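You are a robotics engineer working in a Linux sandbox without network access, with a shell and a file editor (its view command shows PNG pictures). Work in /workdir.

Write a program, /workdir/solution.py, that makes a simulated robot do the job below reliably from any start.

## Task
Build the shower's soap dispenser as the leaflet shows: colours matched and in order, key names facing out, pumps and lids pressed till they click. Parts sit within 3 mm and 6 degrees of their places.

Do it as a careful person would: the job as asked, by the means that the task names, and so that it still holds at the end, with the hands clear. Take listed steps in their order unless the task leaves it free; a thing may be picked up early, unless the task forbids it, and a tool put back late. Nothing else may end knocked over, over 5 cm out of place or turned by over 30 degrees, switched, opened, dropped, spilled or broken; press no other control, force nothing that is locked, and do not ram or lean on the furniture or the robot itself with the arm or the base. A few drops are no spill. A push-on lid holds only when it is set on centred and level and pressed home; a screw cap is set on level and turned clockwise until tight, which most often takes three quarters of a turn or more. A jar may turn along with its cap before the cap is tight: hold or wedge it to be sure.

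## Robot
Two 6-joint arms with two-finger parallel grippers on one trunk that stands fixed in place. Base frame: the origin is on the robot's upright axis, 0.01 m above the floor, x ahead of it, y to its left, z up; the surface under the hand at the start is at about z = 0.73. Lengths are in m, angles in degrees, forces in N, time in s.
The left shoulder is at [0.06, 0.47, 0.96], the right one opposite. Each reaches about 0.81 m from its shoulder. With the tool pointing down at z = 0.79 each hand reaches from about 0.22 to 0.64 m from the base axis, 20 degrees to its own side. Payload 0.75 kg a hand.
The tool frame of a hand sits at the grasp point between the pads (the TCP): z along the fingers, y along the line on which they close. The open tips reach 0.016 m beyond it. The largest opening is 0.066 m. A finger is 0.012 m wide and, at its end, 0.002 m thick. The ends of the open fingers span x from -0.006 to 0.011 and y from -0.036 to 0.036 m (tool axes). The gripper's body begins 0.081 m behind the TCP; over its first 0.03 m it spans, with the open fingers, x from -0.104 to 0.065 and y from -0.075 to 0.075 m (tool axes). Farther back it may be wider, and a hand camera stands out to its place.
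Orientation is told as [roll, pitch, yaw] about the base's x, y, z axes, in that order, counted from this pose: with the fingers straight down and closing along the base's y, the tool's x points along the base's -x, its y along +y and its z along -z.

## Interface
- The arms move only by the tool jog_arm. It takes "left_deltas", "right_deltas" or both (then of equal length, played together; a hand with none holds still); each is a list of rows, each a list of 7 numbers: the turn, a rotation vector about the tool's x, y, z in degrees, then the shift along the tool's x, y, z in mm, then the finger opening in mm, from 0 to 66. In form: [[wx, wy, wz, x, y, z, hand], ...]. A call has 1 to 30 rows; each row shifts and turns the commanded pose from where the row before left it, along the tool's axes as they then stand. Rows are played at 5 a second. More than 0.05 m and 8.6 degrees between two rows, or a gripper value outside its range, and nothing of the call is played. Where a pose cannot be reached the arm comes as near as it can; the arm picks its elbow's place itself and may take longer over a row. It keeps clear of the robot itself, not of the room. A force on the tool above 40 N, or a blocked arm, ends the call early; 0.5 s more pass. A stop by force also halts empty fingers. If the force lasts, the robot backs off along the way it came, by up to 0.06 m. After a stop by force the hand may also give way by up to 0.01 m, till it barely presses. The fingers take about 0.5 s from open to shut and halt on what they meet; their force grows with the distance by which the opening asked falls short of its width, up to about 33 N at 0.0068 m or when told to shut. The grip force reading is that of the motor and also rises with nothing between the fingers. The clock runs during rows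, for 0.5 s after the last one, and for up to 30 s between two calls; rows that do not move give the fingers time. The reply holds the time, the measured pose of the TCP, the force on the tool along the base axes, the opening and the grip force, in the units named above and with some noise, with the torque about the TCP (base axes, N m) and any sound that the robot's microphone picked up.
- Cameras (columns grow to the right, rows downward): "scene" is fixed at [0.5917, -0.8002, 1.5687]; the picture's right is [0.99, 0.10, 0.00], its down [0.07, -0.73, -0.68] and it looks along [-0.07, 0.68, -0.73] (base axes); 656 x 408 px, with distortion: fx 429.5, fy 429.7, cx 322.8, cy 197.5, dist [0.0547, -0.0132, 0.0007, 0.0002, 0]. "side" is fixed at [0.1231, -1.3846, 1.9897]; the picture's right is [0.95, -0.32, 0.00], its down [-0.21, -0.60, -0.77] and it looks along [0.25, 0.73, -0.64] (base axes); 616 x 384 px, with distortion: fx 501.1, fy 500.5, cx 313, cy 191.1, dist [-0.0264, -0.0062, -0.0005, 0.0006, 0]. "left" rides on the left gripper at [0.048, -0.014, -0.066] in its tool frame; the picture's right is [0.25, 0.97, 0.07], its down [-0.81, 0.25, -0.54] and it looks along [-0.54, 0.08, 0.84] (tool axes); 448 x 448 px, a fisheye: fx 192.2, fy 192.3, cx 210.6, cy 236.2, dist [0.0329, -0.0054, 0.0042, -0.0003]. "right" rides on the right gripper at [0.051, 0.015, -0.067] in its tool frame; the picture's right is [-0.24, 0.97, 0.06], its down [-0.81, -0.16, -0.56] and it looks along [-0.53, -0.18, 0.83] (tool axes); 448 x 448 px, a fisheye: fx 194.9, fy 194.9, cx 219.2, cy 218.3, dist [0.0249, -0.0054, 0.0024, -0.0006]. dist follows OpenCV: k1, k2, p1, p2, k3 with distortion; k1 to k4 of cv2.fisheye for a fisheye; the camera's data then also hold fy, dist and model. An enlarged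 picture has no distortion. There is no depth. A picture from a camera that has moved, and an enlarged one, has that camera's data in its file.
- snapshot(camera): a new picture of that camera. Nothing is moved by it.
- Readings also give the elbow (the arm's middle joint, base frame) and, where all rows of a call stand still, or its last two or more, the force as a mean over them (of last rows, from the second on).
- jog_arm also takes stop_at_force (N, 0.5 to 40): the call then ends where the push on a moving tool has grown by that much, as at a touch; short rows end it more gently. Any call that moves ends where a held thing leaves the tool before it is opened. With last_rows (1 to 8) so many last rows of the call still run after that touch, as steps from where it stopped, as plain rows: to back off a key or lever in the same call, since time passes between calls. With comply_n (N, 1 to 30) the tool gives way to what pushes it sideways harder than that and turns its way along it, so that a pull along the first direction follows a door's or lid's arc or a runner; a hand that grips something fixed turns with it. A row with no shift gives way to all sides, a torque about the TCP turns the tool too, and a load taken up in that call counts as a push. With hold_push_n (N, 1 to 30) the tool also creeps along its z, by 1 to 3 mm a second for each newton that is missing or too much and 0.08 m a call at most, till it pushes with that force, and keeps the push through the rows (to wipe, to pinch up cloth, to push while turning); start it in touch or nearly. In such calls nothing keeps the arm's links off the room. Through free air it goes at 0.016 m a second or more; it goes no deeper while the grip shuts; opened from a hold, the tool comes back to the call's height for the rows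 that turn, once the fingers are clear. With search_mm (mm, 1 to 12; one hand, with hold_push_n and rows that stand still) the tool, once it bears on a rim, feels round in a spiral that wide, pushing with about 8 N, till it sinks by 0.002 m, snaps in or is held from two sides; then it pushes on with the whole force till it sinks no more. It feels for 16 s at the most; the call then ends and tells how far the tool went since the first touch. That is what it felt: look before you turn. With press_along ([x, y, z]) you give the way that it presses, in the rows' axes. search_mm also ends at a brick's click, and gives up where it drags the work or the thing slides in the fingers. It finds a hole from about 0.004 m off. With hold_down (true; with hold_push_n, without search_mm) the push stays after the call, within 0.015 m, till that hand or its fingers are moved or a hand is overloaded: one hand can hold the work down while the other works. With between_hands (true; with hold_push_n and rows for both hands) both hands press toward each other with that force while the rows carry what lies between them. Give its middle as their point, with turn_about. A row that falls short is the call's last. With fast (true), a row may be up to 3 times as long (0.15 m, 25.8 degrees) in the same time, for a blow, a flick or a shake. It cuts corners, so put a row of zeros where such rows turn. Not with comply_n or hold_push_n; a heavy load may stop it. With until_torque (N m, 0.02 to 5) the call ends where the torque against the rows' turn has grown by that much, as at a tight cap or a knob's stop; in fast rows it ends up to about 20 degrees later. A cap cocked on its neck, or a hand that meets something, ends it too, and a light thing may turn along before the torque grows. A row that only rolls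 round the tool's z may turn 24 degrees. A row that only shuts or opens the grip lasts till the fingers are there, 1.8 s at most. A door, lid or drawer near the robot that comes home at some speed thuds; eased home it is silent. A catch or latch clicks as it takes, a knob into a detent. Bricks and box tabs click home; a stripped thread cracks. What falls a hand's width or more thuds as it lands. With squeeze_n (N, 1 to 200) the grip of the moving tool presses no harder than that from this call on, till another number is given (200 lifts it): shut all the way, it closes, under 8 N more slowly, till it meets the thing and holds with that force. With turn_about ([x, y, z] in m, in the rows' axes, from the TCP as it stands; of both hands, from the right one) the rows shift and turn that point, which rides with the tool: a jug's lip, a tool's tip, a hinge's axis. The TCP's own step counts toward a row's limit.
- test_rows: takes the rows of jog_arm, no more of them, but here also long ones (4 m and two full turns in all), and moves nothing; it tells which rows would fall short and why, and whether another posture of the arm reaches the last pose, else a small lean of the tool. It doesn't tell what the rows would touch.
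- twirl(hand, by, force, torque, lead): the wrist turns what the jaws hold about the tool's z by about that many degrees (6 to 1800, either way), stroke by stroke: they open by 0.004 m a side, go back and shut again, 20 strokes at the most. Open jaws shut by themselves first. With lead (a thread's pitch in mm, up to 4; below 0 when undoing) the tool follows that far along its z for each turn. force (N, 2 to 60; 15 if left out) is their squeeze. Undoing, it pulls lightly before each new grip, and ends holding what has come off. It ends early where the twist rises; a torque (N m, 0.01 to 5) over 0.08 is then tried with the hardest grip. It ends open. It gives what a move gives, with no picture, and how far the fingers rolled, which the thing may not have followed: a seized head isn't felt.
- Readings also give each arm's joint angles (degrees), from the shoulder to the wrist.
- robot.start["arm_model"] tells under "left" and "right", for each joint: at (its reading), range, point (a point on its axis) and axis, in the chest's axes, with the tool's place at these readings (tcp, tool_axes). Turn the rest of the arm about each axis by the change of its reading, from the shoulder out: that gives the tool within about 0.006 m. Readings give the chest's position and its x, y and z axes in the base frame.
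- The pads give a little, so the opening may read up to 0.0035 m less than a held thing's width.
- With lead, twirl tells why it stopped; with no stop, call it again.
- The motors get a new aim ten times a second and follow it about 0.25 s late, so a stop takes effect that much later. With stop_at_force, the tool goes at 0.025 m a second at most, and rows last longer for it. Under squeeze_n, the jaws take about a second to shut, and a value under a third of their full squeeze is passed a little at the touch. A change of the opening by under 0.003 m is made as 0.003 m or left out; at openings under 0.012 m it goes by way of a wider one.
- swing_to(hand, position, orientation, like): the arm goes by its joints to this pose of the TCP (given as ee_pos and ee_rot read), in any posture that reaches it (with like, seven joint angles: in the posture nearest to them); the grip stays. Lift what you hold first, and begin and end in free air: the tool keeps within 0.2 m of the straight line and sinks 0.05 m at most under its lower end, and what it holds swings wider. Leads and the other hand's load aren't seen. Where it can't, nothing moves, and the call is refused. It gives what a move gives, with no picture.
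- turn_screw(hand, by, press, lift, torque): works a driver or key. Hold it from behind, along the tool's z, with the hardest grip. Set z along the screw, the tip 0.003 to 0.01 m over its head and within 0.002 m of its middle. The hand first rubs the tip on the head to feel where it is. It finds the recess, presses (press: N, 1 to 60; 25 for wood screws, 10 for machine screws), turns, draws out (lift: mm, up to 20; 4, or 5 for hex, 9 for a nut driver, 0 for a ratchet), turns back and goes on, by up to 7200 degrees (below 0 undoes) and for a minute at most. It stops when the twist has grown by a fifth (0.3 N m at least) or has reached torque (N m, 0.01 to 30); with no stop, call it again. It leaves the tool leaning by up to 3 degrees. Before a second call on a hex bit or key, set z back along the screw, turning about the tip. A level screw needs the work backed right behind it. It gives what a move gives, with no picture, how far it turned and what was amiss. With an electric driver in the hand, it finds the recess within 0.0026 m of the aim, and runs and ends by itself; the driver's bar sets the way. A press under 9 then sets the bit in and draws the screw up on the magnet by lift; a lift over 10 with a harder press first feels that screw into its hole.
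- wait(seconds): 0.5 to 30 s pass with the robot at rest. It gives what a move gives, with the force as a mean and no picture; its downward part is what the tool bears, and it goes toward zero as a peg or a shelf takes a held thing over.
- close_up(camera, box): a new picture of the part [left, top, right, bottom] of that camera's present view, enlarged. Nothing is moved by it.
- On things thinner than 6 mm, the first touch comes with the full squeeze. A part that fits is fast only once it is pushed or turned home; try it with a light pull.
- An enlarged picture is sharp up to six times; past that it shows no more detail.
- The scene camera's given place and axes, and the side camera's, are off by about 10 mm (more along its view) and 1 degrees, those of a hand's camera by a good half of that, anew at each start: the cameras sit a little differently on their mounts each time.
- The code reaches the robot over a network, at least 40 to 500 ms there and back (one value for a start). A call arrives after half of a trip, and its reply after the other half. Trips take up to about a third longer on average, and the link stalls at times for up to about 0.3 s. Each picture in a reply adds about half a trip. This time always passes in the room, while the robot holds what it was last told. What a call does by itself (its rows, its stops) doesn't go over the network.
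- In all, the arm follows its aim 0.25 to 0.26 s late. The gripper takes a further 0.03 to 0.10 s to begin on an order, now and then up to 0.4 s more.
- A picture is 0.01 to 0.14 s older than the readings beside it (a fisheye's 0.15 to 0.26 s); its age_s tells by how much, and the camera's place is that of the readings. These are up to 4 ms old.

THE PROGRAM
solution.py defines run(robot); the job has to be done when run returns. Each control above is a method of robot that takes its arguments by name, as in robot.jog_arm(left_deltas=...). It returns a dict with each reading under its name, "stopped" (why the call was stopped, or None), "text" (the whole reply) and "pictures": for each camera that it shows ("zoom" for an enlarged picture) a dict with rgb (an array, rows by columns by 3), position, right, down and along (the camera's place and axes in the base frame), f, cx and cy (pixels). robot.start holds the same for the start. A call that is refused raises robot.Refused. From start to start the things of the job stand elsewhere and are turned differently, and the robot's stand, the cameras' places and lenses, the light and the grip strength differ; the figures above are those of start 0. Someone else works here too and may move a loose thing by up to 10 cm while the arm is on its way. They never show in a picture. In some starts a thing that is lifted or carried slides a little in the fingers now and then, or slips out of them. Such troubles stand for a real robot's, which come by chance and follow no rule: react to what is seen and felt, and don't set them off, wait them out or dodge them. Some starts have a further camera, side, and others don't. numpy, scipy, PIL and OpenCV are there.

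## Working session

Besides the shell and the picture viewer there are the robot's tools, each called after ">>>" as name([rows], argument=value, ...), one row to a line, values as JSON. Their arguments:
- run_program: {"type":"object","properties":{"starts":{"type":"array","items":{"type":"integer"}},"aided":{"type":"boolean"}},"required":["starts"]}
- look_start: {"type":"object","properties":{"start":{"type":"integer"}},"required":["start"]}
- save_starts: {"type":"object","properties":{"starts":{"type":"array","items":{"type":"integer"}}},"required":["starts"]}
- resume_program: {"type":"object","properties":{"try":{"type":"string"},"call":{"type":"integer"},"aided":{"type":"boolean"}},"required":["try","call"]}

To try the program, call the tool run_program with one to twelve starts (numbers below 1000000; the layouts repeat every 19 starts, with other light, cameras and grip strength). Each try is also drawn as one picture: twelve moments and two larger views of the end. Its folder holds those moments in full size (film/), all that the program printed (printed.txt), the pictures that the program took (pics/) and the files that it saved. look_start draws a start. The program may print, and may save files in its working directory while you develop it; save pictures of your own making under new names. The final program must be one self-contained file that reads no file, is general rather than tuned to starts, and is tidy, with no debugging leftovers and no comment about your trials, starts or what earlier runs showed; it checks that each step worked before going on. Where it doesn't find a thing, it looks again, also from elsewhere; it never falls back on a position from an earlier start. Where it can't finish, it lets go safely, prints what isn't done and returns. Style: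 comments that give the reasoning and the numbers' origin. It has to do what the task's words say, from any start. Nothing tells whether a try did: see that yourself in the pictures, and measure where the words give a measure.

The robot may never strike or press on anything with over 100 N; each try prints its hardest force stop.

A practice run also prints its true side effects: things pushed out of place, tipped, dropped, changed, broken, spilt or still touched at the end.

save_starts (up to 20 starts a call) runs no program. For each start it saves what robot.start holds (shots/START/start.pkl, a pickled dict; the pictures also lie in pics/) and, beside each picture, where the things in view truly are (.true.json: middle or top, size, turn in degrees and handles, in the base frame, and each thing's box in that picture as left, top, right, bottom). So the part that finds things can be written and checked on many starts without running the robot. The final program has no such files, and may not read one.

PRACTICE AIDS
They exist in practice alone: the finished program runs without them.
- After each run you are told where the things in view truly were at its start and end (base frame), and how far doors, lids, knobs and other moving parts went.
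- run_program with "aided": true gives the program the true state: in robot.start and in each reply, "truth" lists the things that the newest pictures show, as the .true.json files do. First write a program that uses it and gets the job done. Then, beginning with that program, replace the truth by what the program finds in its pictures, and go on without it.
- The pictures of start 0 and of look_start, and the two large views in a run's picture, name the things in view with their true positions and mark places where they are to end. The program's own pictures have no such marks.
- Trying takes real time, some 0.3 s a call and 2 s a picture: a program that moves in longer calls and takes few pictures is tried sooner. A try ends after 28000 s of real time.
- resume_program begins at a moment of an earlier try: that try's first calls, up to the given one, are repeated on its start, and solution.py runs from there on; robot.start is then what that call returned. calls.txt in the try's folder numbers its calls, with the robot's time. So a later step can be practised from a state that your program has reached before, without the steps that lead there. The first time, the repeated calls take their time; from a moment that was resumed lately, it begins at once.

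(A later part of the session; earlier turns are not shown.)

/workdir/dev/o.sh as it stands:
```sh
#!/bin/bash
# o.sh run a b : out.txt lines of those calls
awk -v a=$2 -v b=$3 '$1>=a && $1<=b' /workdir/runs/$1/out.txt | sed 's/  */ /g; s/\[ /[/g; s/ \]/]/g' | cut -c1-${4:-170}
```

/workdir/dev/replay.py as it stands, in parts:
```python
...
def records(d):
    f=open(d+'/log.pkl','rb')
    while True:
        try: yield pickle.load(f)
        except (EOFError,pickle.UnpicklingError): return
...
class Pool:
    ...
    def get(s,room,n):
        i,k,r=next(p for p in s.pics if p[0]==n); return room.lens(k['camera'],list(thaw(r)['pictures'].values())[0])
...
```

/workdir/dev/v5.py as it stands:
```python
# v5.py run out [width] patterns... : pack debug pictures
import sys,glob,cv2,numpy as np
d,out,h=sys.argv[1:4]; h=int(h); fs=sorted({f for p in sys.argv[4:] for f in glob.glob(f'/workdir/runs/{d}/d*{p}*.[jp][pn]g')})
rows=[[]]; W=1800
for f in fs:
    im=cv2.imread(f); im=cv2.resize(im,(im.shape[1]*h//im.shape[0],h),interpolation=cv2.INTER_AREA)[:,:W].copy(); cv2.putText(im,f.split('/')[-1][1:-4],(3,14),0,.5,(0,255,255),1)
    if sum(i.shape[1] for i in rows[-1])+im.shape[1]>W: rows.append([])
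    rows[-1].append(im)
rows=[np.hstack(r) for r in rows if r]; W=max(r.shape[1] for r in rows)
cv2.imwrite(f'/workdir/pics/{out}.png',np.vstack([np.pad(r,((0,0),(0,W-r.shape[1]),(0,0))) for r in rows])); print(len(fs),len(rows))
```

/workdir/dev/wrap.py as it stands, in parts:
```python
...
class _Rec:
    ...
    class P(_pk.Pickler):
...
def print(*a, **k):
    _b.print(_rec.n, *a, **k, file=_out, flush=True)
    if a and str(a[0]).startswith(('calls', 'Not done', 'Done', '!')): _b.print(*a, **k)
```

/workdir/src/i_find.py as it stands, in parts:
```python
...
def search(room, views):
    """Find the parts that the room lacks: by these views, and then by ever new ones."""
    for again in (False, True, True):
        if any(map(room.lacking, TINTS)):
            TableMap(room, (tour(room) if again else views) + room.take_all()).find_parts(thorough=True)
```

```bash
cd /workdir; dev/o.sh 043_start171 150 970 150 | grep -v "lower\|press\|look\|over\|hold grey p" | head -90
```

```text
151 identify grey 0.99 [0.461 0.231 0.728] ['side', 'right'] [(0.78, 'pump', 90, 149), (0.46, 'pump', 90, -32), (0.25, 'bar', 0, 77), (0.24, 'strainer
153 identify grey 0.99 [0.671 -0.062 0.728] ['side', 'scene'] [(0.81, 'strainer', 0, 0), (0.32, 'bar', 0, 38), (0.28, 'bar', 0, 40), (0.0, 'bar', 0, 1
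155 identify grey 0.85 [0.76 -0.427 0.728] ['scene', 'right'] [(0.8, 'strainer', 0, 0), (0.0, 'bar', 0, 54), (0.0, 'bar', 0, 51), (0.0, 'bar', 0, 40),
157 identify grey 0.99 [0.461 -0.111 0.728] ['scene', 'right'] [(0.66, 'bar', 0, 108), (0.53, 'bar', 0, 107), (0.5, 'bar', 0, 108), (0.38, 'bar', 0, 1
159 identify grey 0.99 [0.524 0.305 0.728] ['left', 'side'] [(0.85, 'strainer', 0, 0)]
159 adjust 0.84 [0.3 0.4 0.42 0.46 0.47 0.48] [array([0. , -0.002, 0. , -0.001, 0.001, -0.001, 0.]), array([-0.002, 0.018, 0. , 0. , 0. , -0. , 0.])]
159 plan green key 8.5 moves 2 right grip 147 [2.6 1.]
166 green key found [0.3 -0.2 -0.3 0.2 1.6 0.6] 0.86
169 grip [0.2 -0.6 0.8] [0.4 0.1 0.4 0.6 -1.1 0.8] -3.3
172 best fit green key [0.87 0.89 0.89 0.87 0.89 0.87 0.89] [-0.5 -0.2 -0.5 -0. -0.4 0.3]
172 plan green key 6.2 moves 2 right grip 144 [0. 1.]
177 hold green key 0.8
189 plan grey strainer 11.3 moves 2 right grip 72 [6. 0.9]
196 grey strainer found [0.1 0. -0. 0.2 -0.3 1.2] 0.84
203 grip [0.2 0.1 0.4] [-0.4 0. -0. -0.2 0.9 0.9] -1.2
206 best fit grey strainer [0.85 0.84 0.86 0.84 0.85 0.87 0.84] [0.8 1.2 10.9 -0.7 -0. -1.4]
206 plan grey strainer 5.3 moves 2 right grip 72 [0. 0.8]
212 hold grey strainer 0.6
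212 best fit grey strainer [0.59 0.83 0.82 0.82 0.84 0.83 0.85] [3.8 0.8 23.7 -0.9 1.8 5.2]
224 plan grey bar 8.6 moves 2 left grip 73 [2.1 0.9]
234 grey bar found [-0.5 -0.2 0.4 0.4 -1.5 -0.] 0.69
240 grip [0.3 0.2 0.] [-0.3 -0.1 -0.3 0.6 0.2 0.2] 0.8
243 best fit grey bar [0.2 0.7 0.67 0.69 0.69 0.67 0.67] [-22.8 -0.2 6.6 -1.5 -10.2 1.7]
259 ! Setback: the grey bar could not be carried anywhere in that grip 259
278 identify grey 0.98 [0.475 -0.116 0.728] ['right', 'scene'] [(0.81, 'bar', 0, 115), (0.8, 'bar', 0, 115), (0.66, 'bar', 0, 115), (0.58, 'bar', 90, 
278 plan grey bar 7.9 moves 2 left grip 74 [1.5 0.5]
287 grey bar found [-0. 0. -0. 1. -0.1 1.3] 0.77
292 grip [0.3 -0.7 0.7] [0.1 -0.1 -0.1 -0.1 -0.8 0.5] 1.0
295 best fit grey bar [0.82 0.6 0.7 0.67 0.69 0.61 0.53] [1.8 1. 1.1 -0.4 -0.9 1.1]
295 plan grey bar 6.5 moves 2 left grip 72 [0. 0.7]
299 hold grey bar 0.31
299 best fit grey bar [0.78 0.76 0.78 0.79 0.54 0.7 0.77] [-2.8 -6.6 0.3 1.7 -1.1 -7.3]
312 plan grey pump 9.2 moves 2 right grip 41 [2.3 0.5]
322 grey pump found [-0. 0.2 0. -1.3 0.7 0.2] 0.85
327 grip [-0.2 0.7 0.4] [-0.1 -0.1 0.5 -0.5 0.7 0.2] -0.8
330 best fit grey pump [0.86 0.87 0.86 0.86 0.85 0.86 0.85] [0.5 -1.9 -10.9 0.4 -0.4 0.4]
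330 plan grey pump 6.9 moves 2 right grip 38 [0. 0.5]
346 plan grey pump 4.4 moves 1 right grip 31 [0.8 1.6]
352 grey pump found [0.1 -0.1 0. 0.4 0.5 0.1] 0.92
356 grip [-0.5 0.2 0.3] [-0.2 0.1 -0.1 -0.5 0.8 0.3] -1.8
362 best fit grey pump [0.88 0.9 0.89 0.89 0.88 0.88 0.91] [-0.2 -0.8 9.3 3.9 -1.3 -0.6]
388 TEXT heard: snap
394 sits grey pump [0.5 -0.1 0. -0.1 0.4 0.1]
394 plan grey pump 6.3 moves 2 right grip 36 [0.3 0.]
404 grey pump found [-0.1 0.1 0. -0.2 1.5 0.2] 0.9
409 grip [0.1 -0.5 0.1] [0.4 -0.4 0.2 -0.2 -1. 0.3] -0.9
425 plan grey pump 4.0 moves 1 right grip 31 [0.5 1.6]
431 grey pump found [-0.4 0.2 0. 0.5 -0.3 0.3] 0.87
436 grip [-0.1 -0.2 0.1] [-0.1 0.2 0. -0. -0.3 0.1] -1.6
478 TEXT heard: snap
484 sits grey pump [0.2 -0.4 0. 0.3 0.4 0.2]
484 plan grey pump 4.2 moves 1 left grip 31 [0.4 1.8]
493 grey pump found [0.2 0.1 -0. 0.2 1.2 0.5] 0.93
500 grip [-0.4 0.9 0.6] [-0.2 0.1 -0.2 -0.7 0.9 0.9] -1.5
532 TEXT heard: snap
538 sits grey pump [0.2 -0. -0. 0.1 0.3 -0.]
538 plan blue valve 3.7 moves 1 left grip 4 [0.7 1.]
548 blue valve found [-0.1 0.1 0. -0.8 0.2 1.3] 0.87
552 grip [-1.1 0.2 0.4] [-0.1 -0.1 -0.4 -0.8 1. 0.5] -1.5
554 hold blue valve 0.67
554 best fit blue valve [0.64 0.47 0.43 0.5 0.49 0.4 0.38] [0.5 -0.1 -0. -0.4 0. 0.2]
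559 hold blue valve 0.67
559 best fit blue valve [0.68 0.56 0.57 0.55 0.45 0.59 0.65] [-0.1 0.4 0. -0. 0. 0.]
578 sits blue valve [0.1 -0.1 0. -0.3 -0.2 -0.]
578 plan blue valve 3.3 moves 1 right grip 32 [0.8 0.5]
588 blue valve found [-0. -0.1 -0. 0.3 0.2 1.1] 0.79
592 grip [-1. 0.1 -0.3] [-0.1 -0.2 -0.1 -1.3 -0.5 -0.6] 7.7
595 ! Setback: the fingers did not shut to the width of the blue valve 595
595 plan blue valve 3.6 moves 1 right grip 32 [0.8 0.8]
601 blue valve found [0. 0. -0. 0.2 0.4 0.] 0.84
606 grip [-0.1 -0.3 -0.9] [0.1 -0.1 -0. -0.3 0.3 -0.9] 7.7
609 ! Setback: the fingers did not shut to the width of the blue valve 609
609 plan blue valve 3.6 moves 1 right grip 32 [0.8 0.8]
614 ! Setback: the blue valve is not where it was 614
630 identify blue 0.36 [0.945 -0.343 0.728] ['right', 'scene'] [(0.07, 'valve', 118, -127), (0.0, 'valve', 118, 20), (0.0, 'valve', 118, 19), (0.0, 'v
635 identify blue 0.45 [0.833 -0.405 0.728] ['right', 'scene'] [(0.09, 'valve', 66, 129), (0.07, 'valve', 118, 63), (0.05, 'valve', 0, 0), (0.04, 'val
640 identify blue 0.31 [0.791 -0.518 0.728] ['right', 'side'] [(0.06, 'valve', 118, 76), (0.06, 'valve', 118, 64), (0.06, 'valve', 118, 47), (0.06, 'v
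645 identify blue 0.3 [0.809 -0.423 0.728] ['right', 'side'] [(0.21, 'valve', 66, 105), (0.12, 'valve', 0, 0), (0.11, 'valve', 66, 125), (0.1, 'valve'
650 identify blue 0.39 [0.767 -0.537 0.728] ['right', 'scene'] [(0.03, 'valve', 118, 98), (0.03, 'valve', 118, 50), (0.03, 'valve', 118, 41), (0.03, '
655 identify blue 0.2 [0.754 -0.565 0.728] ['right', 'side'] [(0.03, 'valve', 118, -109), (0.02, 'valve', 118, 90), (0.02, 'valve', 118, 66), (0.02, '
660 identify blue 0.27 [0.652 -0.62 0.728] ['right', 'side'] [(0.05, 'valve', 118, -94), (0.04, 'valve', 118, -100), (0.04, 'valve', 66, 88), (0.03, '
702 identify blue 0.45 [0.719 -0.508 0.728] ['right', 'scene'] [(0.07, 'valve', 66, 24), (0.06, 'valve', 66, 20), (0.05, 'valve', 118, 177), (0.05, 'v
707 identify blue 0.36 [0.672 -0.615 0.728] ['right', 'side'] [(0.08, 'valve', 118, -26), (0.05, 'valve', 118, -38), (0.05, 'valve', 118, -134), (0.05
712 identify blue 0.22 [0.714 -0.538 0.728] ['right', 'scene'] [(0.06, 'valve', 118, 161), (0.05, 'valve', 118, -13), (0.05, 'valve', 66, -22), (0.05,
717 identify blue 0.26 [0.625 -0.627 0.728] ['right', 'side'] [(0.07, 'valve', 118, 12), (0.06, 'valve', 118, 17), (0.05, 'valve', 118, 153), (0.04, '
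758 identify blue 0.36 [0.718 -0.504 0.728] ['right', 'scene'] [(0.09, 'valve', 66, 25), (0.06, 'valve', 118, -145), (0.06, 'valve', 66, 94), (0.06, '
763 identify blue 0.24 [0.722 -0.536 0.728] ['right', 'scene'] [(0.05, 'valve', 118, 154), (0.04, 'valve', 118, 160), (0.04, 'valve', 118, 104), (0.04
763 plan blue valve 2.8 moves 1 right grip 34 [0.3 0.5]
772 blue valve found [-0.1 -0. 0. 0.1 0. 1.5] 0.87
776 grip [-1. 0.3 -0.3] [0.1 -0. -0.1 -0.7 0.2 0.] -1.5
```

```bash
cd /workdir; dev/o.sh 043_start161 150 545 190 | grep -v "lower\|press\|look\|over" | head -70
```

```text
150 identify grey 0.99 [0.477 -0.433 0.735] ['scene', 'side'] [(0.78, 'pump', 90, 54), (0.77, 'pump', 90, 55), (0.37, 'pump', 90, -121), (0.36, 'pump', 90, -127), (0.24, 'strainer', 0, 0), (
152 identify grey 0.99 [0.33 -0.286 0.735] ['scene', 'side'] [(0.78, 'pump', 90, -150), (0.45, 'pump', 90, 28), (0.43, 'pump', 90, 31), (0.29, 'bar', 0, 68), (0.28, 'bar', 0, 71), (0.27, 'ba
154 identify grey 0.9 [0.634 -0.307 0.735] ['scene', 'side'] [(0.85, 'strainer', 0, 0), (0.22, 'bar', 0, 66), (0.0, 'bar', 0, 122), (0.0, 'bar', 0, 121), (0.0, 'bar', 0, 120), (0.0, 'bar', 0
156 identify grey 0.98 [0.542 0.479 0.735] ['side', 'right'] [(0.82, 'strainer', 0, 0), (0.2, 'bar', 0, 165), (0.19, 'bar', 0, 167), (0.19, 'bar', 0, 36), (0.18, 'bar', 0, 167), (0.18, 'bar'
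158 identify grey 0.99 [0.36 -0.14 0.735] ['right', 'scene'] [(0.83, 'bar', 0, 68), (0.81, 'bar', 0, 68), (0.8, 'bar', 0, 68), (0.74, 'bar', 0, 68), (0.12, 'strainer', 0, 0)]
160 identify grey 0.66 [0.557 -0.469 0.735] ['scene', 'side'] [(0.88, 'strainer', 0, 0)]
160 adjust 0.86 [0.25 0.4 0.5 0.51 0.53 0.53] [array([-0.003, 0.003, 0.002, 0. , 0.002, -0.001, 0.]), array([-0.003, 0.01 , 0.001, -0.001, -0. , -0.002, 0.])]
160 plan grey pump 15.8 moves 2 left grip 38 [8.1 1.5]
167 grey pump found [-0.1 0.1 -0. 0.1 1.3 -1.6] 0.85
189 TEXT stopped in row 6 (left hand): the held thing left the tool; the commanded pose is now the measured one
190 ! Setback: the left arm was stopped: stopped in row 6 (left hand): the held thing left the tool; the commanded pose is now the measured one 190
194 plan grey pump 16.0 moves 2 left grip 38 [7.9 2.]
196 TEXT stopped in row 15 (left hand): the force on the tool passed its limit at 40 N (the readings are from after the stop); the commanded pose is now the measured one
197 ! Setback: the left arm was stopped: stopped in row 15 (left hand): the force on the tool passed its limit at 40 N (the readings are from after the stop); the commanded pose is now the m
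197 plan grey pump 15.8 moves 2 left grip 38 [7.9 1.5]
202 ! Setback: the grey pump is not where it was 202
219 identify grey 0.95 [0.601 0.009 0.735] ['left', 'side'] [(0.76, 'pump', 90, 51), (0.45, 'pump', 90, -127), (0.43, 'pump', 90, -125), (0.32, 'pump', 180, 0), (0.3, 'pump', 0, 0)]
219 plan orange tank 5.6 moves 2 right grip 33 [0.8 0.2]
229 orange tank found [0.1 0.1 0. -0.3 -0.6 1.7] 0.91
233 grip [0.4 0.3 -0.3] [-0.4 -0.2 -0.1 -0.5 0.6 0.6] -1.1
235 hold orange tank 0.87
239 hold orange tank 0.86
251 plan blue valve 4.8 moves 2 right grip 34 [0.3 0.1]
258 blue valve found [0. -0. 0. 0.1 -0.2 1.8] 0.88
262 grip [0.8 0.7 0.6] [0.4 -0.2 -0.1 0.8 0.1 0.6] -1.7
264 hold blue valve 0.76
267 hold blue valve 0.78
279 plan grey pump 51.1 moves 2 left grip 38 [43.5 1.2]
288 grey pump found [-0.1 0.1 0. 0.9 0.5 -1.4] 0.85
294 TEXT stopped in row 3 (left hand): the force on the tool passed its limit at 40 N (the readings are from after the stop); the commanded pose is now the measured one
295 ! Setback: the left arm was stopped: stopped in row 3 (left hand): the force on the tool passed its limit at 40 N (the readings are from after the stop); the commanded pose is now the me
295 plan grey pump 36.7 moves 2 left grip 38 [29.3 1.]
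302 grey pump found [0. -0.1 -0. 0.1 0.3 -0.2] 0.85
324 grip [2.8 1.7 1.4] [-0.3 0.8 -0. 4.2 3.4 2.5] -2.7
327 best fit grey pump [0.73 0.79 0.76 0.81 0.75 0.75 0.67] [1.9 5.8 10.6 -4. -4. 0.4]
327 plan grey pump 7.5 moves 2 left grip 38 [0. 1.3]
332 hold grey pump 0.9
344 plan grey pump 3.9 moves 1 right grip 31 [0.5 1.5]
354 grey pump found [0.5 -0. -0. 0.6 1.9 0.7] 0.92
358 grip [0.1 -0.4 0.4] [0.1 0.1 0.3 0.6 -0.7 0.5] -1.5
360 hold grey pump 0.94
363 TEXT heard: thud
363 TEXT stopped in row 7 (right hand): the held thing left the tool; the commanded pose is now the measured one
364 ! Setback: the right arm was stopped: stopped in row 7 (right hand): the held thing left the tool; the commanded pose is now the measured one 364
365 ! Setback: the grey pump has slipped out of the fingers 365
386 best fit grey pump [0.12 0.19 0.2 0.19 0.17 0.16 0.18] [26.7 1.9 -3.7 5.3 16.4 14.7]
388 best fit grey pump [0.21 0.21 0.28 0.24 0.23 0.24 0.2] [23.5 129.2 79.6 -72.1 53.9 -1.3]
403 identify grey 0.91 [0.874 -0.056 0.735] ['left', 'right'] [(0.77, 'pump', 90, -93), (0.55, 'pump', 90, 85), (0.54, 'pump', 90, 85), (0.22, 'pump', 180, 0), (0.22, 'pump', 0, 0)]
403 plan grey pump 3.8 moves 1 right grip 31 [0.3 1.5]
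410 grey pump found [0.2 -0.2 0. 0. 1.4 0.3] 0.91
414 grip [0.5 0.5 -0.1] [-0.3 0.2 -0.3 0.8 0.9 0.1] -1.5
416 hold grey pump 0.89
420 hold grey pump 0.89
477 TEXT heard: snap
483 sits grey pump [0.5 -0.5 -0. 0.5 0.5 -0.1]
483 plan grey pump 3.9 moves 1 left grip 31 [0.6 1.3]
493 grey pump found [0.4 -0. -0. 0.2 0.5 1.2] 0.89
501 grip [1.1 0.1 -0.7] [-0.1 -0.1 -0.1 1. -0.1 -0.3] -1.8
503 hold grey pump 0.92
507 hold grey pump 0.88
530 TEXT heard: snap
536 sits grey pump [0.4 -0.1 -0. 0.2 0.6 0.1]
536 ! Setback: no way was found to bring the grey pump to its seat 536
536 ! Setback: no way was found to bring the grey pump to its seat 536
536 ! Setback: no way was found to bring the grey pump to its seat 536
536 ! Setback: no way was found to bring the grey pump to its seat 536
536 Not done, since no way was found to bring the grey pump to its seat. Steps left: pump, valve, key, tank, strainer, lid, bar.
542 calls 542 wall 1301 in calls 805 cpu 155 clock 1358 MB 273
```

```bash
cd /workdir; dev/o.sh 043_start171 790 970 130 | grep -v "lower\|press\|look\|over\|identify blue 0.[1-4]"; echo; dev/o.sh 043_start183 420 460 130 | grep -v "lower\|press\|look\|over"; dev/o.sh 043_start183 900 960 130 | grep -v "lower\|press\|look\|over"; echo;  dev/o.sh 043_start179 625 670 130 | grep -v "lower\|press"; cd dev; python3 v5.py 043_start171 a171 360 '0588_' '0601_' '0614_' '08[3-5]._loose' '09[1-6]._loose'
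```

```text
806 sits blue valve [0.1 -0. 0. -0.1 -0.4 0.]
825 identify blue 0.98 [0.479 -0.379 0.728] ['right', 'scene'] [(0.77, 'valve', 118, 172), (0.76, 'valve', 118, 172), (0.76, 'valv
825 plan blue valve 10.1 moves 2 right grip 24 [2.1 2.9]
831 blue valve found [-0.2 0.9 -0.5 0.1 1.1 0.] 0.86
835 grip [-0.6 0.6 -0.1] [0. -0.2 0.4 -0.5 0.5 -0.] 6.2
838 ! Setback: the fingers did not shut to the width of the blue valve 838
838 plan blue valve 7.6 moves 2 right grip 11 [1.8 0.5]
845 blue valve found [-0.3 -0.6 0.3 -0.2 0.3 -1.6] 0.74
850 grip [-0. -0.4 0.4] [-0.3 -0.1 -0.3 -0.3 -0.5 1.] -12.9
853 ! Setback: the fingers did not shut to the width of the blue valve 853
853 plan blue valve 7.1 moves 2 right grip 10 [1.5 0.6]
858 ! Setback: the blue valve is not where it was 858
874 identify blue 0.98 [0.508 -0.442 0.728] ['right', 'scene'] [(0.74, 'valve', 118, 158), (0.74, 'valve', 118, 157), (0.54, 'valv
874 plan blue valve 8.2 moves 2 right grip 36 [1.4 1.3]
880 blue valve found [-0.2 0.8 -0.4 -0.1 0.8 -0.4] 0.88
890 grip [0.4 0.2 0.6] [0.1 0. -0.1 0.6 1.5 0.3] -1.7
893 best fit blue valve [0.44 0.77 0.78 0.76 0.77 0.8 0.76] [-3.5 -11.7 19.8 4.3 -3.4 -4.6]
893 plan blue valve 6.6 moves 2 right grip 36 [0. 1.3]
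897 hold blue valve 0.85
909 plan blue valve 3.1 moves 1 right grip 32 [0.3 0.8]
916 blue valve found [-0.1 0.1 -0. -0. -0.4 0.1] 0.8
920 grip [0.3 0.5 -0.5] [-0.3 0.1 0. 0.3 1.5 -0.5] -12.9
923 ! Setback: the fingers did not shut to the width of the blue valve 923
923 plan blue valve 3.1 moves 1 right grip 32 [0.3 0.8]
928 ! Setback: the blue valve is not where it was 928
945 identify blue 0.97 [0.383 -0.081 0.728] ['right', 'scene'] [(0.7, 'valve', 118, -16), (0.42, 'valve', 66, -20), (0.41, 'valve'
945 plan blue valve 11.4 moves 2 right grip 24 [3. 3.1]
952 blue valve found [-0.2 1.2 -0.6 -0.1 1.2 0.6] 0.82
958 grip [-0.1 0.6 0.3] [-0.1 -0.1 -0.2 0.7 1.2 0.1] -12.9
961 ! Setback: the fingers did not shut to the width of the blue valve 961
961 plan blue valve 8.2 moves 2 right grip 11 [1.5 0.5]
967 ! Setback: the blue valve is not where it was 967
967 Not done, since the blue valve is not where it was. Steps left: valve, key, tank, strainer, lid, bar.
969 calls 969 wall 2037 in calls 1449 cpu 236 clock 2155 MB 277

422 blue valve found [-0.1 -0. 0. 1.1 -1.7 0.5] 0.8
433 grip [-0.5 -0.2 -0.6] [0. 0.1 -0.1 2.7 -0.4 1.7] 7.6
436 ! Setback: the fingers did not shut to the width of the blue valve 436
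436 plan blue valve 3.4 moves 1 left grip 33 [0.7 0.7]
442 blue valve found [-0.1 -0.1 0. 2.8 -1.6 0.1] 0.79
448 grip [0.2 -0.4 -0.1] [0.2 0.1 0.1 0.9 -0.9 0.3] -1.6
450 hold blue valve 0.72
454 hold blue valve 0.72
907 grey strainer found [-0.1 0.1 -0. -0.7 1.3 0.8] 0.89
916 grip [0.7 -0.2 0.1] [0.2 0.5 -0. 1.8 -0. -0.1] -11.8
919 ! Setback: the fingers did not shut to the width of the grey strainer 919
919 plan grey strainer 2.2 moves 1 left grip 0 [0.1 0.]
924 ! Setback: the grey strainer is not where it was 924
940 identify grey 0.96 [0.612 0.758 0.74] ['left', 'scene'] [(0.86, 'strainer', 0, 0), (0.62, 'strainer', 146, 113), (0.61, 'strai
940 plan grey strainer 2.3 moves 1 left grip 35 [0.1 0.2]
947 grey strainer found [0.1 0.5 -0. 0.8 -0.7 0.4] 0.89
951 grip [1. 0.3 0.8] [0.1 0.1 -0.1 2.2 0.3 0.9] -1.5
953 hold grey strainer 0.83
957 hold grey strainer 0.85

626 plan orange key 2.9 moves 1 left grip 141 [0.3 0.6]
635 orange key found [0.5 0.2 0.4 -0. 3.2 -0.8] 0.87
641 grip [-0.5 -0.7 0.6] [-0.1 -0. 0.2 -1.1 -0.4 0.4] -1.0
643 hold orange key 0.74
646 hold orange key 0.82
655 look [10.1 -0.1 0.2 -1. -0.5 46.9] moved [-0.1 -10.4 0. 0.6 0.4 -2.3] [0.76, 0.75] 0.83
655 ! Setback: the left arm cannot go straight on from here 655
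657 plan orange key 5.2 moves 2 left grip 144 [0. 0.2]
663 hold orange key 0.78
3 1
```

```bash
cd /workdir/dev; cat > s10.py <<'E'
import re,glob,sys,numpy as np,collections
kind=sys.argv[1]; R=collections.defaultdict(list)
for f in sorted(sum((glob.glob(f'/workdir/runs/{p}_*/out.txt') for p in sys.argv[2:]),[])):
    new=int(f.split('/')[-2][:3])>=43; g=None
    for l in open(f):
        m=re.search(r'plan \w+ (\w+) .* (left|right) grip (\d+)',l)
        if m: g=int(m[3]) if m[1]==kind else None; side=m[2]
        m=re.search(r'found \[(.*?)\]',l)
        if m: v=[float(x) for x in m[1].split()]; z=v[5]; lying=abs(v[2])>.05
        m=re.search(r'grip \[(.*?)\] \[(.*?)\] ([-\d.]+)',l)
        if m and g is not None:
            miss=[float(x) for x in m[1].split()]; t=(g*10+180)%360-180; w=float(m[3])
            if g>=36: R['flawed'].append(w); continue
            tt=np.radians(t)
            # height of the hold point over its plan, against the table as the survey had it
            h=z-(0.5)+(1 if new and kind=='valve' else 0)+miss[2]*np.cos(tt)-miss[0]*np.sin(tt)
            R[(t,lying)].append(f"{h:.1f}"+('' if abs(w+1.5)<1.5 else f'!{w}'))
for k in sorted(R,key=str): print(k,len(R[k]),*sorted(R[k]))
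E
python3 s10.py valve 0{2,3,4}? ; echo; python3 s10.py strainer 0{2,3,4}?; ls ../runs/043_start171/*loose* | tr '\n' ' '
```

```text
(-10, False) 32 -0.2 -0.3 -0.6 -0.7 0.0 0.4 0.5 0.7 0.8 0.8 0.9 0.9 1.0 1.1 1.3 1.4 1.5 1.7 1.8 1.8 1.9 2.1 2.1 2.3 2.4 2.4 2.4 2.5 2.6 2.6 3.0 3.4
(-100, True) 1 -2.2
(-120, True) 2 0.0!6.2 0.9!-12.9
(-20, False) 56 -0.0 -0.0 -0.1 -0.1 -0.2 -0.9 -1.1 -1.8 -3.1 0.0 0.2 0.5 0.6 0.7 0.7 0.9 0.9 1.0 1.1 1.1 1.2 1.2 1.2 1.3 1.4 1.4 1.4 1.4 1.5 1.6 1.6 1.7 1.7 1.8 1.8 1.8 1.8 1.9 2.0 2.0 2.0 2.0 2.0 2.1 2.1 2.3 2.4 2.5 2.6 2.6 2.6 2.9 3.1 3.3 3.5 4.5
(-30, False) 55 -1.1 0.2!7.6 0.4 0.4 0.4 0.4 0.5 0.6 0.6 0.8 0.8 0.8 0.9 1.0 1.0 1.0 1.1 1.1 1.1 1.1 1.1 1.3 1.3 1.4 1.4 1.4 1.4 1.5 1.5 1.5 1.6 1.6 1.7 1.7 1.8 1.8 1.9 1.9 1.9 2.0 2.0 2.1 2.2 2.3 2.3 2.3 2.3 2.4 2.5 3.2 3.2 3.3 3.5 3.6 3.6
(-40, False) 10 -0.3!7.7 0.4!-12.9 0.7!7.7 0.8!-13.3 0.9 1.1 1.5 1.9 1.9 2.0
(0, False) 29 -0.9 0.0 0.2 0.7 0.8 0.9 1.0 1.0 1.3 1.4 1.5 1.6 1.9 1.9 1.9 1.9 1.9 2.2 2.2 2.3 2.4 2.4 2.4 2.6 2.6 3.0 3.5 3.8 4.8
(10, False) 27 -0.1 0.7 0.8 1.0 1.1 1.3 1.3 1.3 1.6 1.6 1.6 1.6 1.9 2.0 2.1 2.1 2.2 2.2 2.5 2.5 2.5 2.6 2.6 2.9 3.5 3.6 3.7
(10, True) 1 -0.8
(110, True) 2 -1.2!-12.9 0.1!6.4
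(120, True) 3 -0.6!6.3 -0.8 -1.5!6.9
(20, False) 2 -0.1 1.1
(30, False) 14 -0.6 1.2 1.8 2.0 2.0 2.1 2.5 2.5 2.6 3.0 3.3 3.6 4.5 5.0
(40, False) 10 0.6 0.9 1.1 1.1 1.1 1.1 1.2 2.3 2.8 3.8
(40, True) 1 1.3
(60, False) 1 1.5
flawed 2 -5.7 -1.7

(-10, False) 48 -0.1 -0.2 -0.2 -0.2 -0.3 -0.3 -0.4 -0.5 -0.5 -0.7 -0.8 -0.8 -0.8 -0.9 -1.0 -1.0 -1.2 -1.3 -2.0 -2.1 0.1 0.1 0.1 0.2 0.2 0.2 0.2 0.4 0.4 0.4 0.5 0.5 0.5 0.7 0.8 0.8 0.8 0.8 0.9 1.1 1.3 1.6 1.6 1.6 1.7 1.9 2.4 3.0
(-20, False) 45 -0.1 -0.2 -0.2 -0.2 -0.3 -0.3 -0.3 -0.4 -0.5 -0.6 -0.7 -0.7 -0.7 -0.8 -0.8 -0.8 -1.0 -1.1 -1.2 -1.5 0.0 0.0 0.0 0.2 0.3 0.3 0.4 0.5 0.5 0.5 0.6 0.6 0.7 0.9 0.9 1.0 1.0 1.1 1.1 1.2 1.2 1.2 1.7 1.9 6.5
(-30, False) 30 -0.2 -0.2 -0.2 -0.2 -0.3 -0.4 -0.7 -0.7 -0.7 -1.4 0.0 0.1 0.2 0.4 0.4 0.4 0.5 0.5 0.6 0.6 0.6 0.7 0.8 0.9 1.1 1.3 1.4 1.5 1.6 2.7
(-40, False) 22 -0.0 -0.0 -0.0 -0.1 -0.4 -0.4 -1.0 -1.1 0.0 0.1 0.2 0.2 0.3 0.3 0.3 0.3 0.4 0.6 0.8 1.2 1.2 2.0
(-50, False) 2 1.0 1.8
(0, False) 43 -0.1 -0.1 -0.2 -0.2 -0.2 -0.3 -0.3 -0.4 -0.5 -0.7 -0.9 -0.9 -0.9 -1.6 -1.6 0.2 0.2 0.2 0.2 0.2 0.2 0.3 0.3 0.3 0.4 0.4 0.4!-11.8 0.5 0.5 0.5 0.5 0.6 0.6 0.7 0.7 0.7 0.8 1.0 1.1 1.1 1.3 1.3 1.6
(10, False) 9 -0.3 -0.6 -0.7 0.6 0.7 0.8 1.2 2.1 3.2
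(30, False) 5 -0.0 -0.2 -0.3 0.6 0.6
(40, False) 4 -0.2 -0.8 -1.9 1.6
(50, False) 2 -0.1 0.7
flawed 5 -6.2 -1.4 -1.4 -1.2 -1.2
../runs/043_start171/d0166_loose.jpg ../runs/043_start171/d0189_loose.jpg ../runs/043_start171/d0196_loose.jpg ../runs/043_start171/d0224_loose.jpg ../runs/043_start171/d0234_loose.jpg ../runs/043_start171/d0287_loose.jpg ../runs/043_start171/d0312_loose.jpg ../runs/043_start171/d0322_loose.jpg ../runs/043_start171/d0346_loose.jpg ../runs/043_start171/d0352_loose.jpg ../runs/043_start171/d0404_loose.jpg ../runs/043_start171/d0425_loose.jpg ../runs/043_start171/d0431_loose.jpg ../runs/043_start171/d0493_loose.jpg ../runs/043_start171/d0548_loose.jpg ../runs/043_start171/d0588_loose.jpg ../runs/043_start171/d0601_loose.jpg ../runs/043_start171/d0614_loose.jpg ../runs/043_start171/d0769_loose.jpg ../runs/043_start171/d0772_loose.jpg ../runs/043_start171/d0831_loose.jpg ../runs/043_start171/d0845_loose.jpg ../runs/043_start171/d0858_loose.jpg ../runs/043_start171/d0880_loose.jpg ../runs/043_start171/d0909_loose.jpg ../runs/043_start171/d0916_loose.jpg ../runs/043_start171/d0928_loose.jpg ../runs/043_start171/d0952_loose.jpg ../runs/043_start171/d0967_loose.jpg 
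```

View /workdir/pics/a171.png

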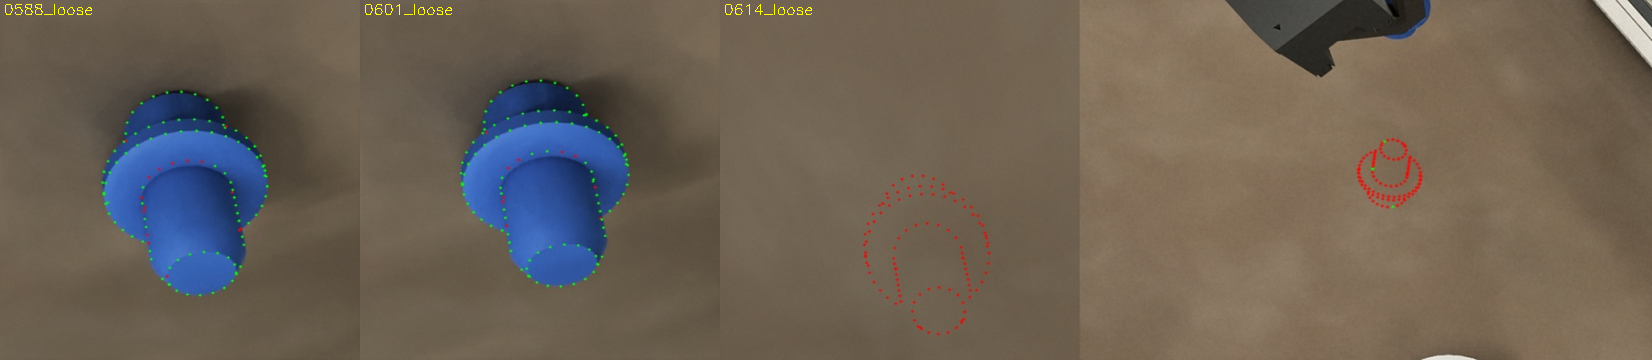

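```bash
cd /workdir/dev; cat > t65.py <<'E'
from replay import *
d,s,a,b=sys.argv[1:5]; a=int(a); b=int(b)
for i,(n,k,r) in enumerate(records('/workdir/runs/'+d)):
    if a<=i<=b and isinstance(r,dict):
        P(i,n[:5],*[len(v) if 'deltas' in x else v for x,v in k.items() if x in('camera','left_deltas','right_deltas')],*[r.get(s+x) for x in('_ee_pos','_ee_rot','_grip_width','_wrist_force','_joint angles') if s+x in r],*[l for l in r['text'].splitlines() if l.startswith('heard')])
    if i>b: break
E
python3 t65.py 043_start161 left 163 198 | sed 's/, /,/g'; python3 v5.py 043_start161 a161 400 '0167_' '0202_' '0288_' '0302_'; ls ../runs/043_start161/film
```

```text
163 jog_a 15 [0.6084,0.0305,0.8812] [-24.8,-31.7,-18.4] 0.0539 [0.9,-1.4,3.0] [34.3,59.0,0.0,36.4,20.9,50.1,0.2]
164 snaps left
165 swing [0.6078,0.0309,0.8813] [-24.6,-31.3,-18.5] 0.0539 [-0.8,0.1,0.2] [34.3,59.0,0.0,36.1,20.7,50.6,0.4]
166 jog_a 22 [0.6131,0.0339,0.8203] [-25.2,-32.0,-17.9] 0.0539 [-1.2,0.7,5.9] [33.7,63.3,0.0,39.8,24.3,42.7,-4.5]
167 close left
168 jog_a 4 [0.6138,0.0344,0.8218] [-25.5,-32.7,-17.3] 0.0539 [21.6,-14.0,-0.3] [33.7,62.4,0.0,41.6,24.8,40.9,-5.0]
169 jog_a 3 [0.6135,0.0342,0.8216] [-25.8,-32.6,-17.3] 0.0539 [12.4,-7.6,6.4] [33.7,62.6,0.0,41.4,25.2,41.2,-5.2]
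170 jog_a 3 [0.6133,0.0344,0.821] [-25.9,-32.5,-16.9] 0.0539 [18.6,-11.2,10.0] [33.6,62.5,0.0,41.5,25.3,41.0,-5.0]
171 jog_a 3 [0.6132,0.0343,0.8212] [-26.1,-32.6,-16.9] 0.0539 [20.8,-12.6,9.6] [33.6,62.5,0.0,41.7,25.6,40.8,-5.4]
172 jog_a 3 [0.6131,0.0345,0.8215] [-26.2,-32.6,-16.8] 0.0539 [17.8,-12.4,9.0] [33.6,62.3,0.0,42.1,25.7,40.6,-5.4]
173 jog_a 3 [0.6131,0.0346,0.821] [-26.0,-32.4,-16.9] 0.0539 [16.1,-12.3,11.0] [33.6,62.5,0.0,41.7,25.4,41.0,-5.1]
174 jog_a 3 [0.613,0.0346,0.821] [-26.0,-32.4,-16.9] 0.0539 [29.7,-19.4,12.1] [33.6,62.5,0.0,41.6,25.4,41.0,-5.1]
175 jog_a 8 [0.6123,0.0332,0.7926] [-25.1,-32.2,-18.5] 0.0539 [13.6,-7.3,13.9] [33.7,65.9,0.0,40.1,26.2,40.0,-7.3]
176 jog_a 3 [0.6124,0.0332,0.7917] [-25.1,-32.8,-18.4] 0.0539 [25.3,-16.5,13.1] [33.8,65.6,0.0,41.1,26.5,38.9,-7.8]
177 jog_a 3 [0.6123,0.0332,0.7917] [-25.1,-32.8,-18.4] 0.0539 [30.0,-18.4,11.3] [33.8,65.5,0.0,41.1,26.5,38.9,-7.8]
178 jog_a 3 [0.6122,0.033,0.7919] [-25.1,-32.8,-18.5] 0.0539 [22.5,-13.0,12.8] [33.8,65.6,0.0,41.1,26.6,38.9,-8.1]
179 jog_a 3 [0.6122,0.0329,0.7917] [-25.2,-32.8,-18.6] 0.0539 [28.6,-16.4,12.4] [33.8,65.6,0.0,40.9,26.7,39.0,-8.1]
180 jog_a 3 [0.6124,0.0332,0.7918] [-25.2,-32.8,-18.3] 0.0539 [30.6,-19.4,11.0] [33.8,65.5,0.0,41.3,26.6,38.7,-8.0]
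181 jog_a 3 [0.6125,0.0336,0.7916] [-25.2,-32.7,-18.1] 0.0539 [21.2,-12.1,12.5] [33.8,65.5,0.0,41.3,26.4,38.7,-7.5]
182 jog_a 6 [0.6106,0.0318,0.776] [-24.6,-32.4,-19.2] 0.0539 [15.6,-7.4,12.4] [34.0,67.6,0.0,39.8,26.5,38.7,-8.4]
183 jog_a 3 [0.6108,0.0323,0.7745] [-24.7,-32.6,-18.6] 0.0539 [27.6,-15.3,9.8] [34.0,67.4,0.0,40.6,26.5,37.8,-8.0]
184 jog_a 3 [0.6107,0.032,0.7749] [-25.1,-32.7,-18.4] 0.0539 [26.6,-12.1,10.3] [34.0,67.3,0.0,40.9,27.1,37.5,-8.5]
185 jog_a 3 [0.6108,0.0322,0.7747] [-25.0,-32.7,-18.3] 0.0539 [24.4,-12.1,13.0] [34.0,67.3,0.0,40.9,26.9,37.5,-8.3]
186 jog_a 3 [0.6109,0.0326,0.7743] [-25.0,-32.4,-18.2] 0.0539 [16.1,-7.7,14.9] [34.0,67.5,0.0,40.6,26.5,37.8,-7.8]
187 jog_a 3 [0.6109,0.0322,0.7736] [-25.1,-32.2,-18.2] 0.0539 [18.3,-7.7,11.6] [34.0,67.6,0.0,40.3,26.6,38.1,-7.7]
188 jog_a 3 [0.611,0.0322,0.7736] [-25.1,-32.2,-18.2] 0.0539 [18.1,-9.9,12.6] [34.0,67.6,0.0,40.3,26.6,38.1,-7.7]
189 jog_a 6 [0.616,0.0296,0.7874] [-25.6,-33.7,-17.7] 0.0 [-3.2,1.7,2.8] [33.9,67.0,0.0,39.5,26.7,38.0,-7.7]
190 swing [0.6156,0.0296,0.7873] [-25.6,-33.6,-17.8] 0.0 [-2.2,1.3,0.9] [33.9,67.0,0.0,39.4,26.7,38.1,-7.7]
191 wait [0.6156,0.0296,0.7873] [-25.6,-33.5,-17.8] 0.0 [-1.4,1.3,0.2] [33.9,67.0,0.0,39.4,26.7,38.1,-7.7]
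192 jog_a 5 [0.6155,0.0296,0.7873] [-25.6,-33.5,-17.8] 0.0 [-1.8,1.8,0.3] [33.9,67.0,0.0,39.4,26.7,38.2,-7.7]
193 jog_a 5 [0.6144,0.0297,0.7868] [-25.6,-33.2,-18.0] 0.0121 [-0.1,1.1,-1.4] [33.9,67.0,0.0,39.4,26.7,38.5,-7.7]
194 jog_a 9 [0.6173,0.0358,0.8315] [-25.4,-33.1,-18.3] 0.0121 [1.0,0.3,-3.6] [33.3,62.5,0.0,39.7,25.0,42.9,-5.8]
195 swing [0.6176,0.0355,0.8314] [-25.5,-33.3,-18.3] 0.0121 [8.6,-5.5,-0.8] [33.3,62.5,0.0,39.8,25.1,42.6,-6.1]
196 jog_a 16 [0.6181,0.0421,0.8634] [-27.7,-30.6,-12.2] 0.0536 [-6.3,2.7,-3.1] [33.0,59.1,0.0,40.0,22.5,45.7,2.3]
197 swing [0.6185,0.0426,0.8636] [-27.3,-30.5,-12.4] 0.0536 [-4.5,2.6,-3.2] [33.0,59.1,0.0,39.9,22.1,45.9,2.6]
198 swing [0.6185,0.0426,0.8636] [-27.3,-30.5,-12.4] 0.0536 [-3.4,0.7,-3.4] [33.0,59.1,0.0,39.9,22.1,45.9,2.6]
4 2
00_0s.png
01_41s.png
02_99s.png
03_148s.png
04_209s.png
05_343s.png
06_488s.png
07_737s.png
08_861s.png
09_1009s.png
10_1217s.png
11_1358s.png
```

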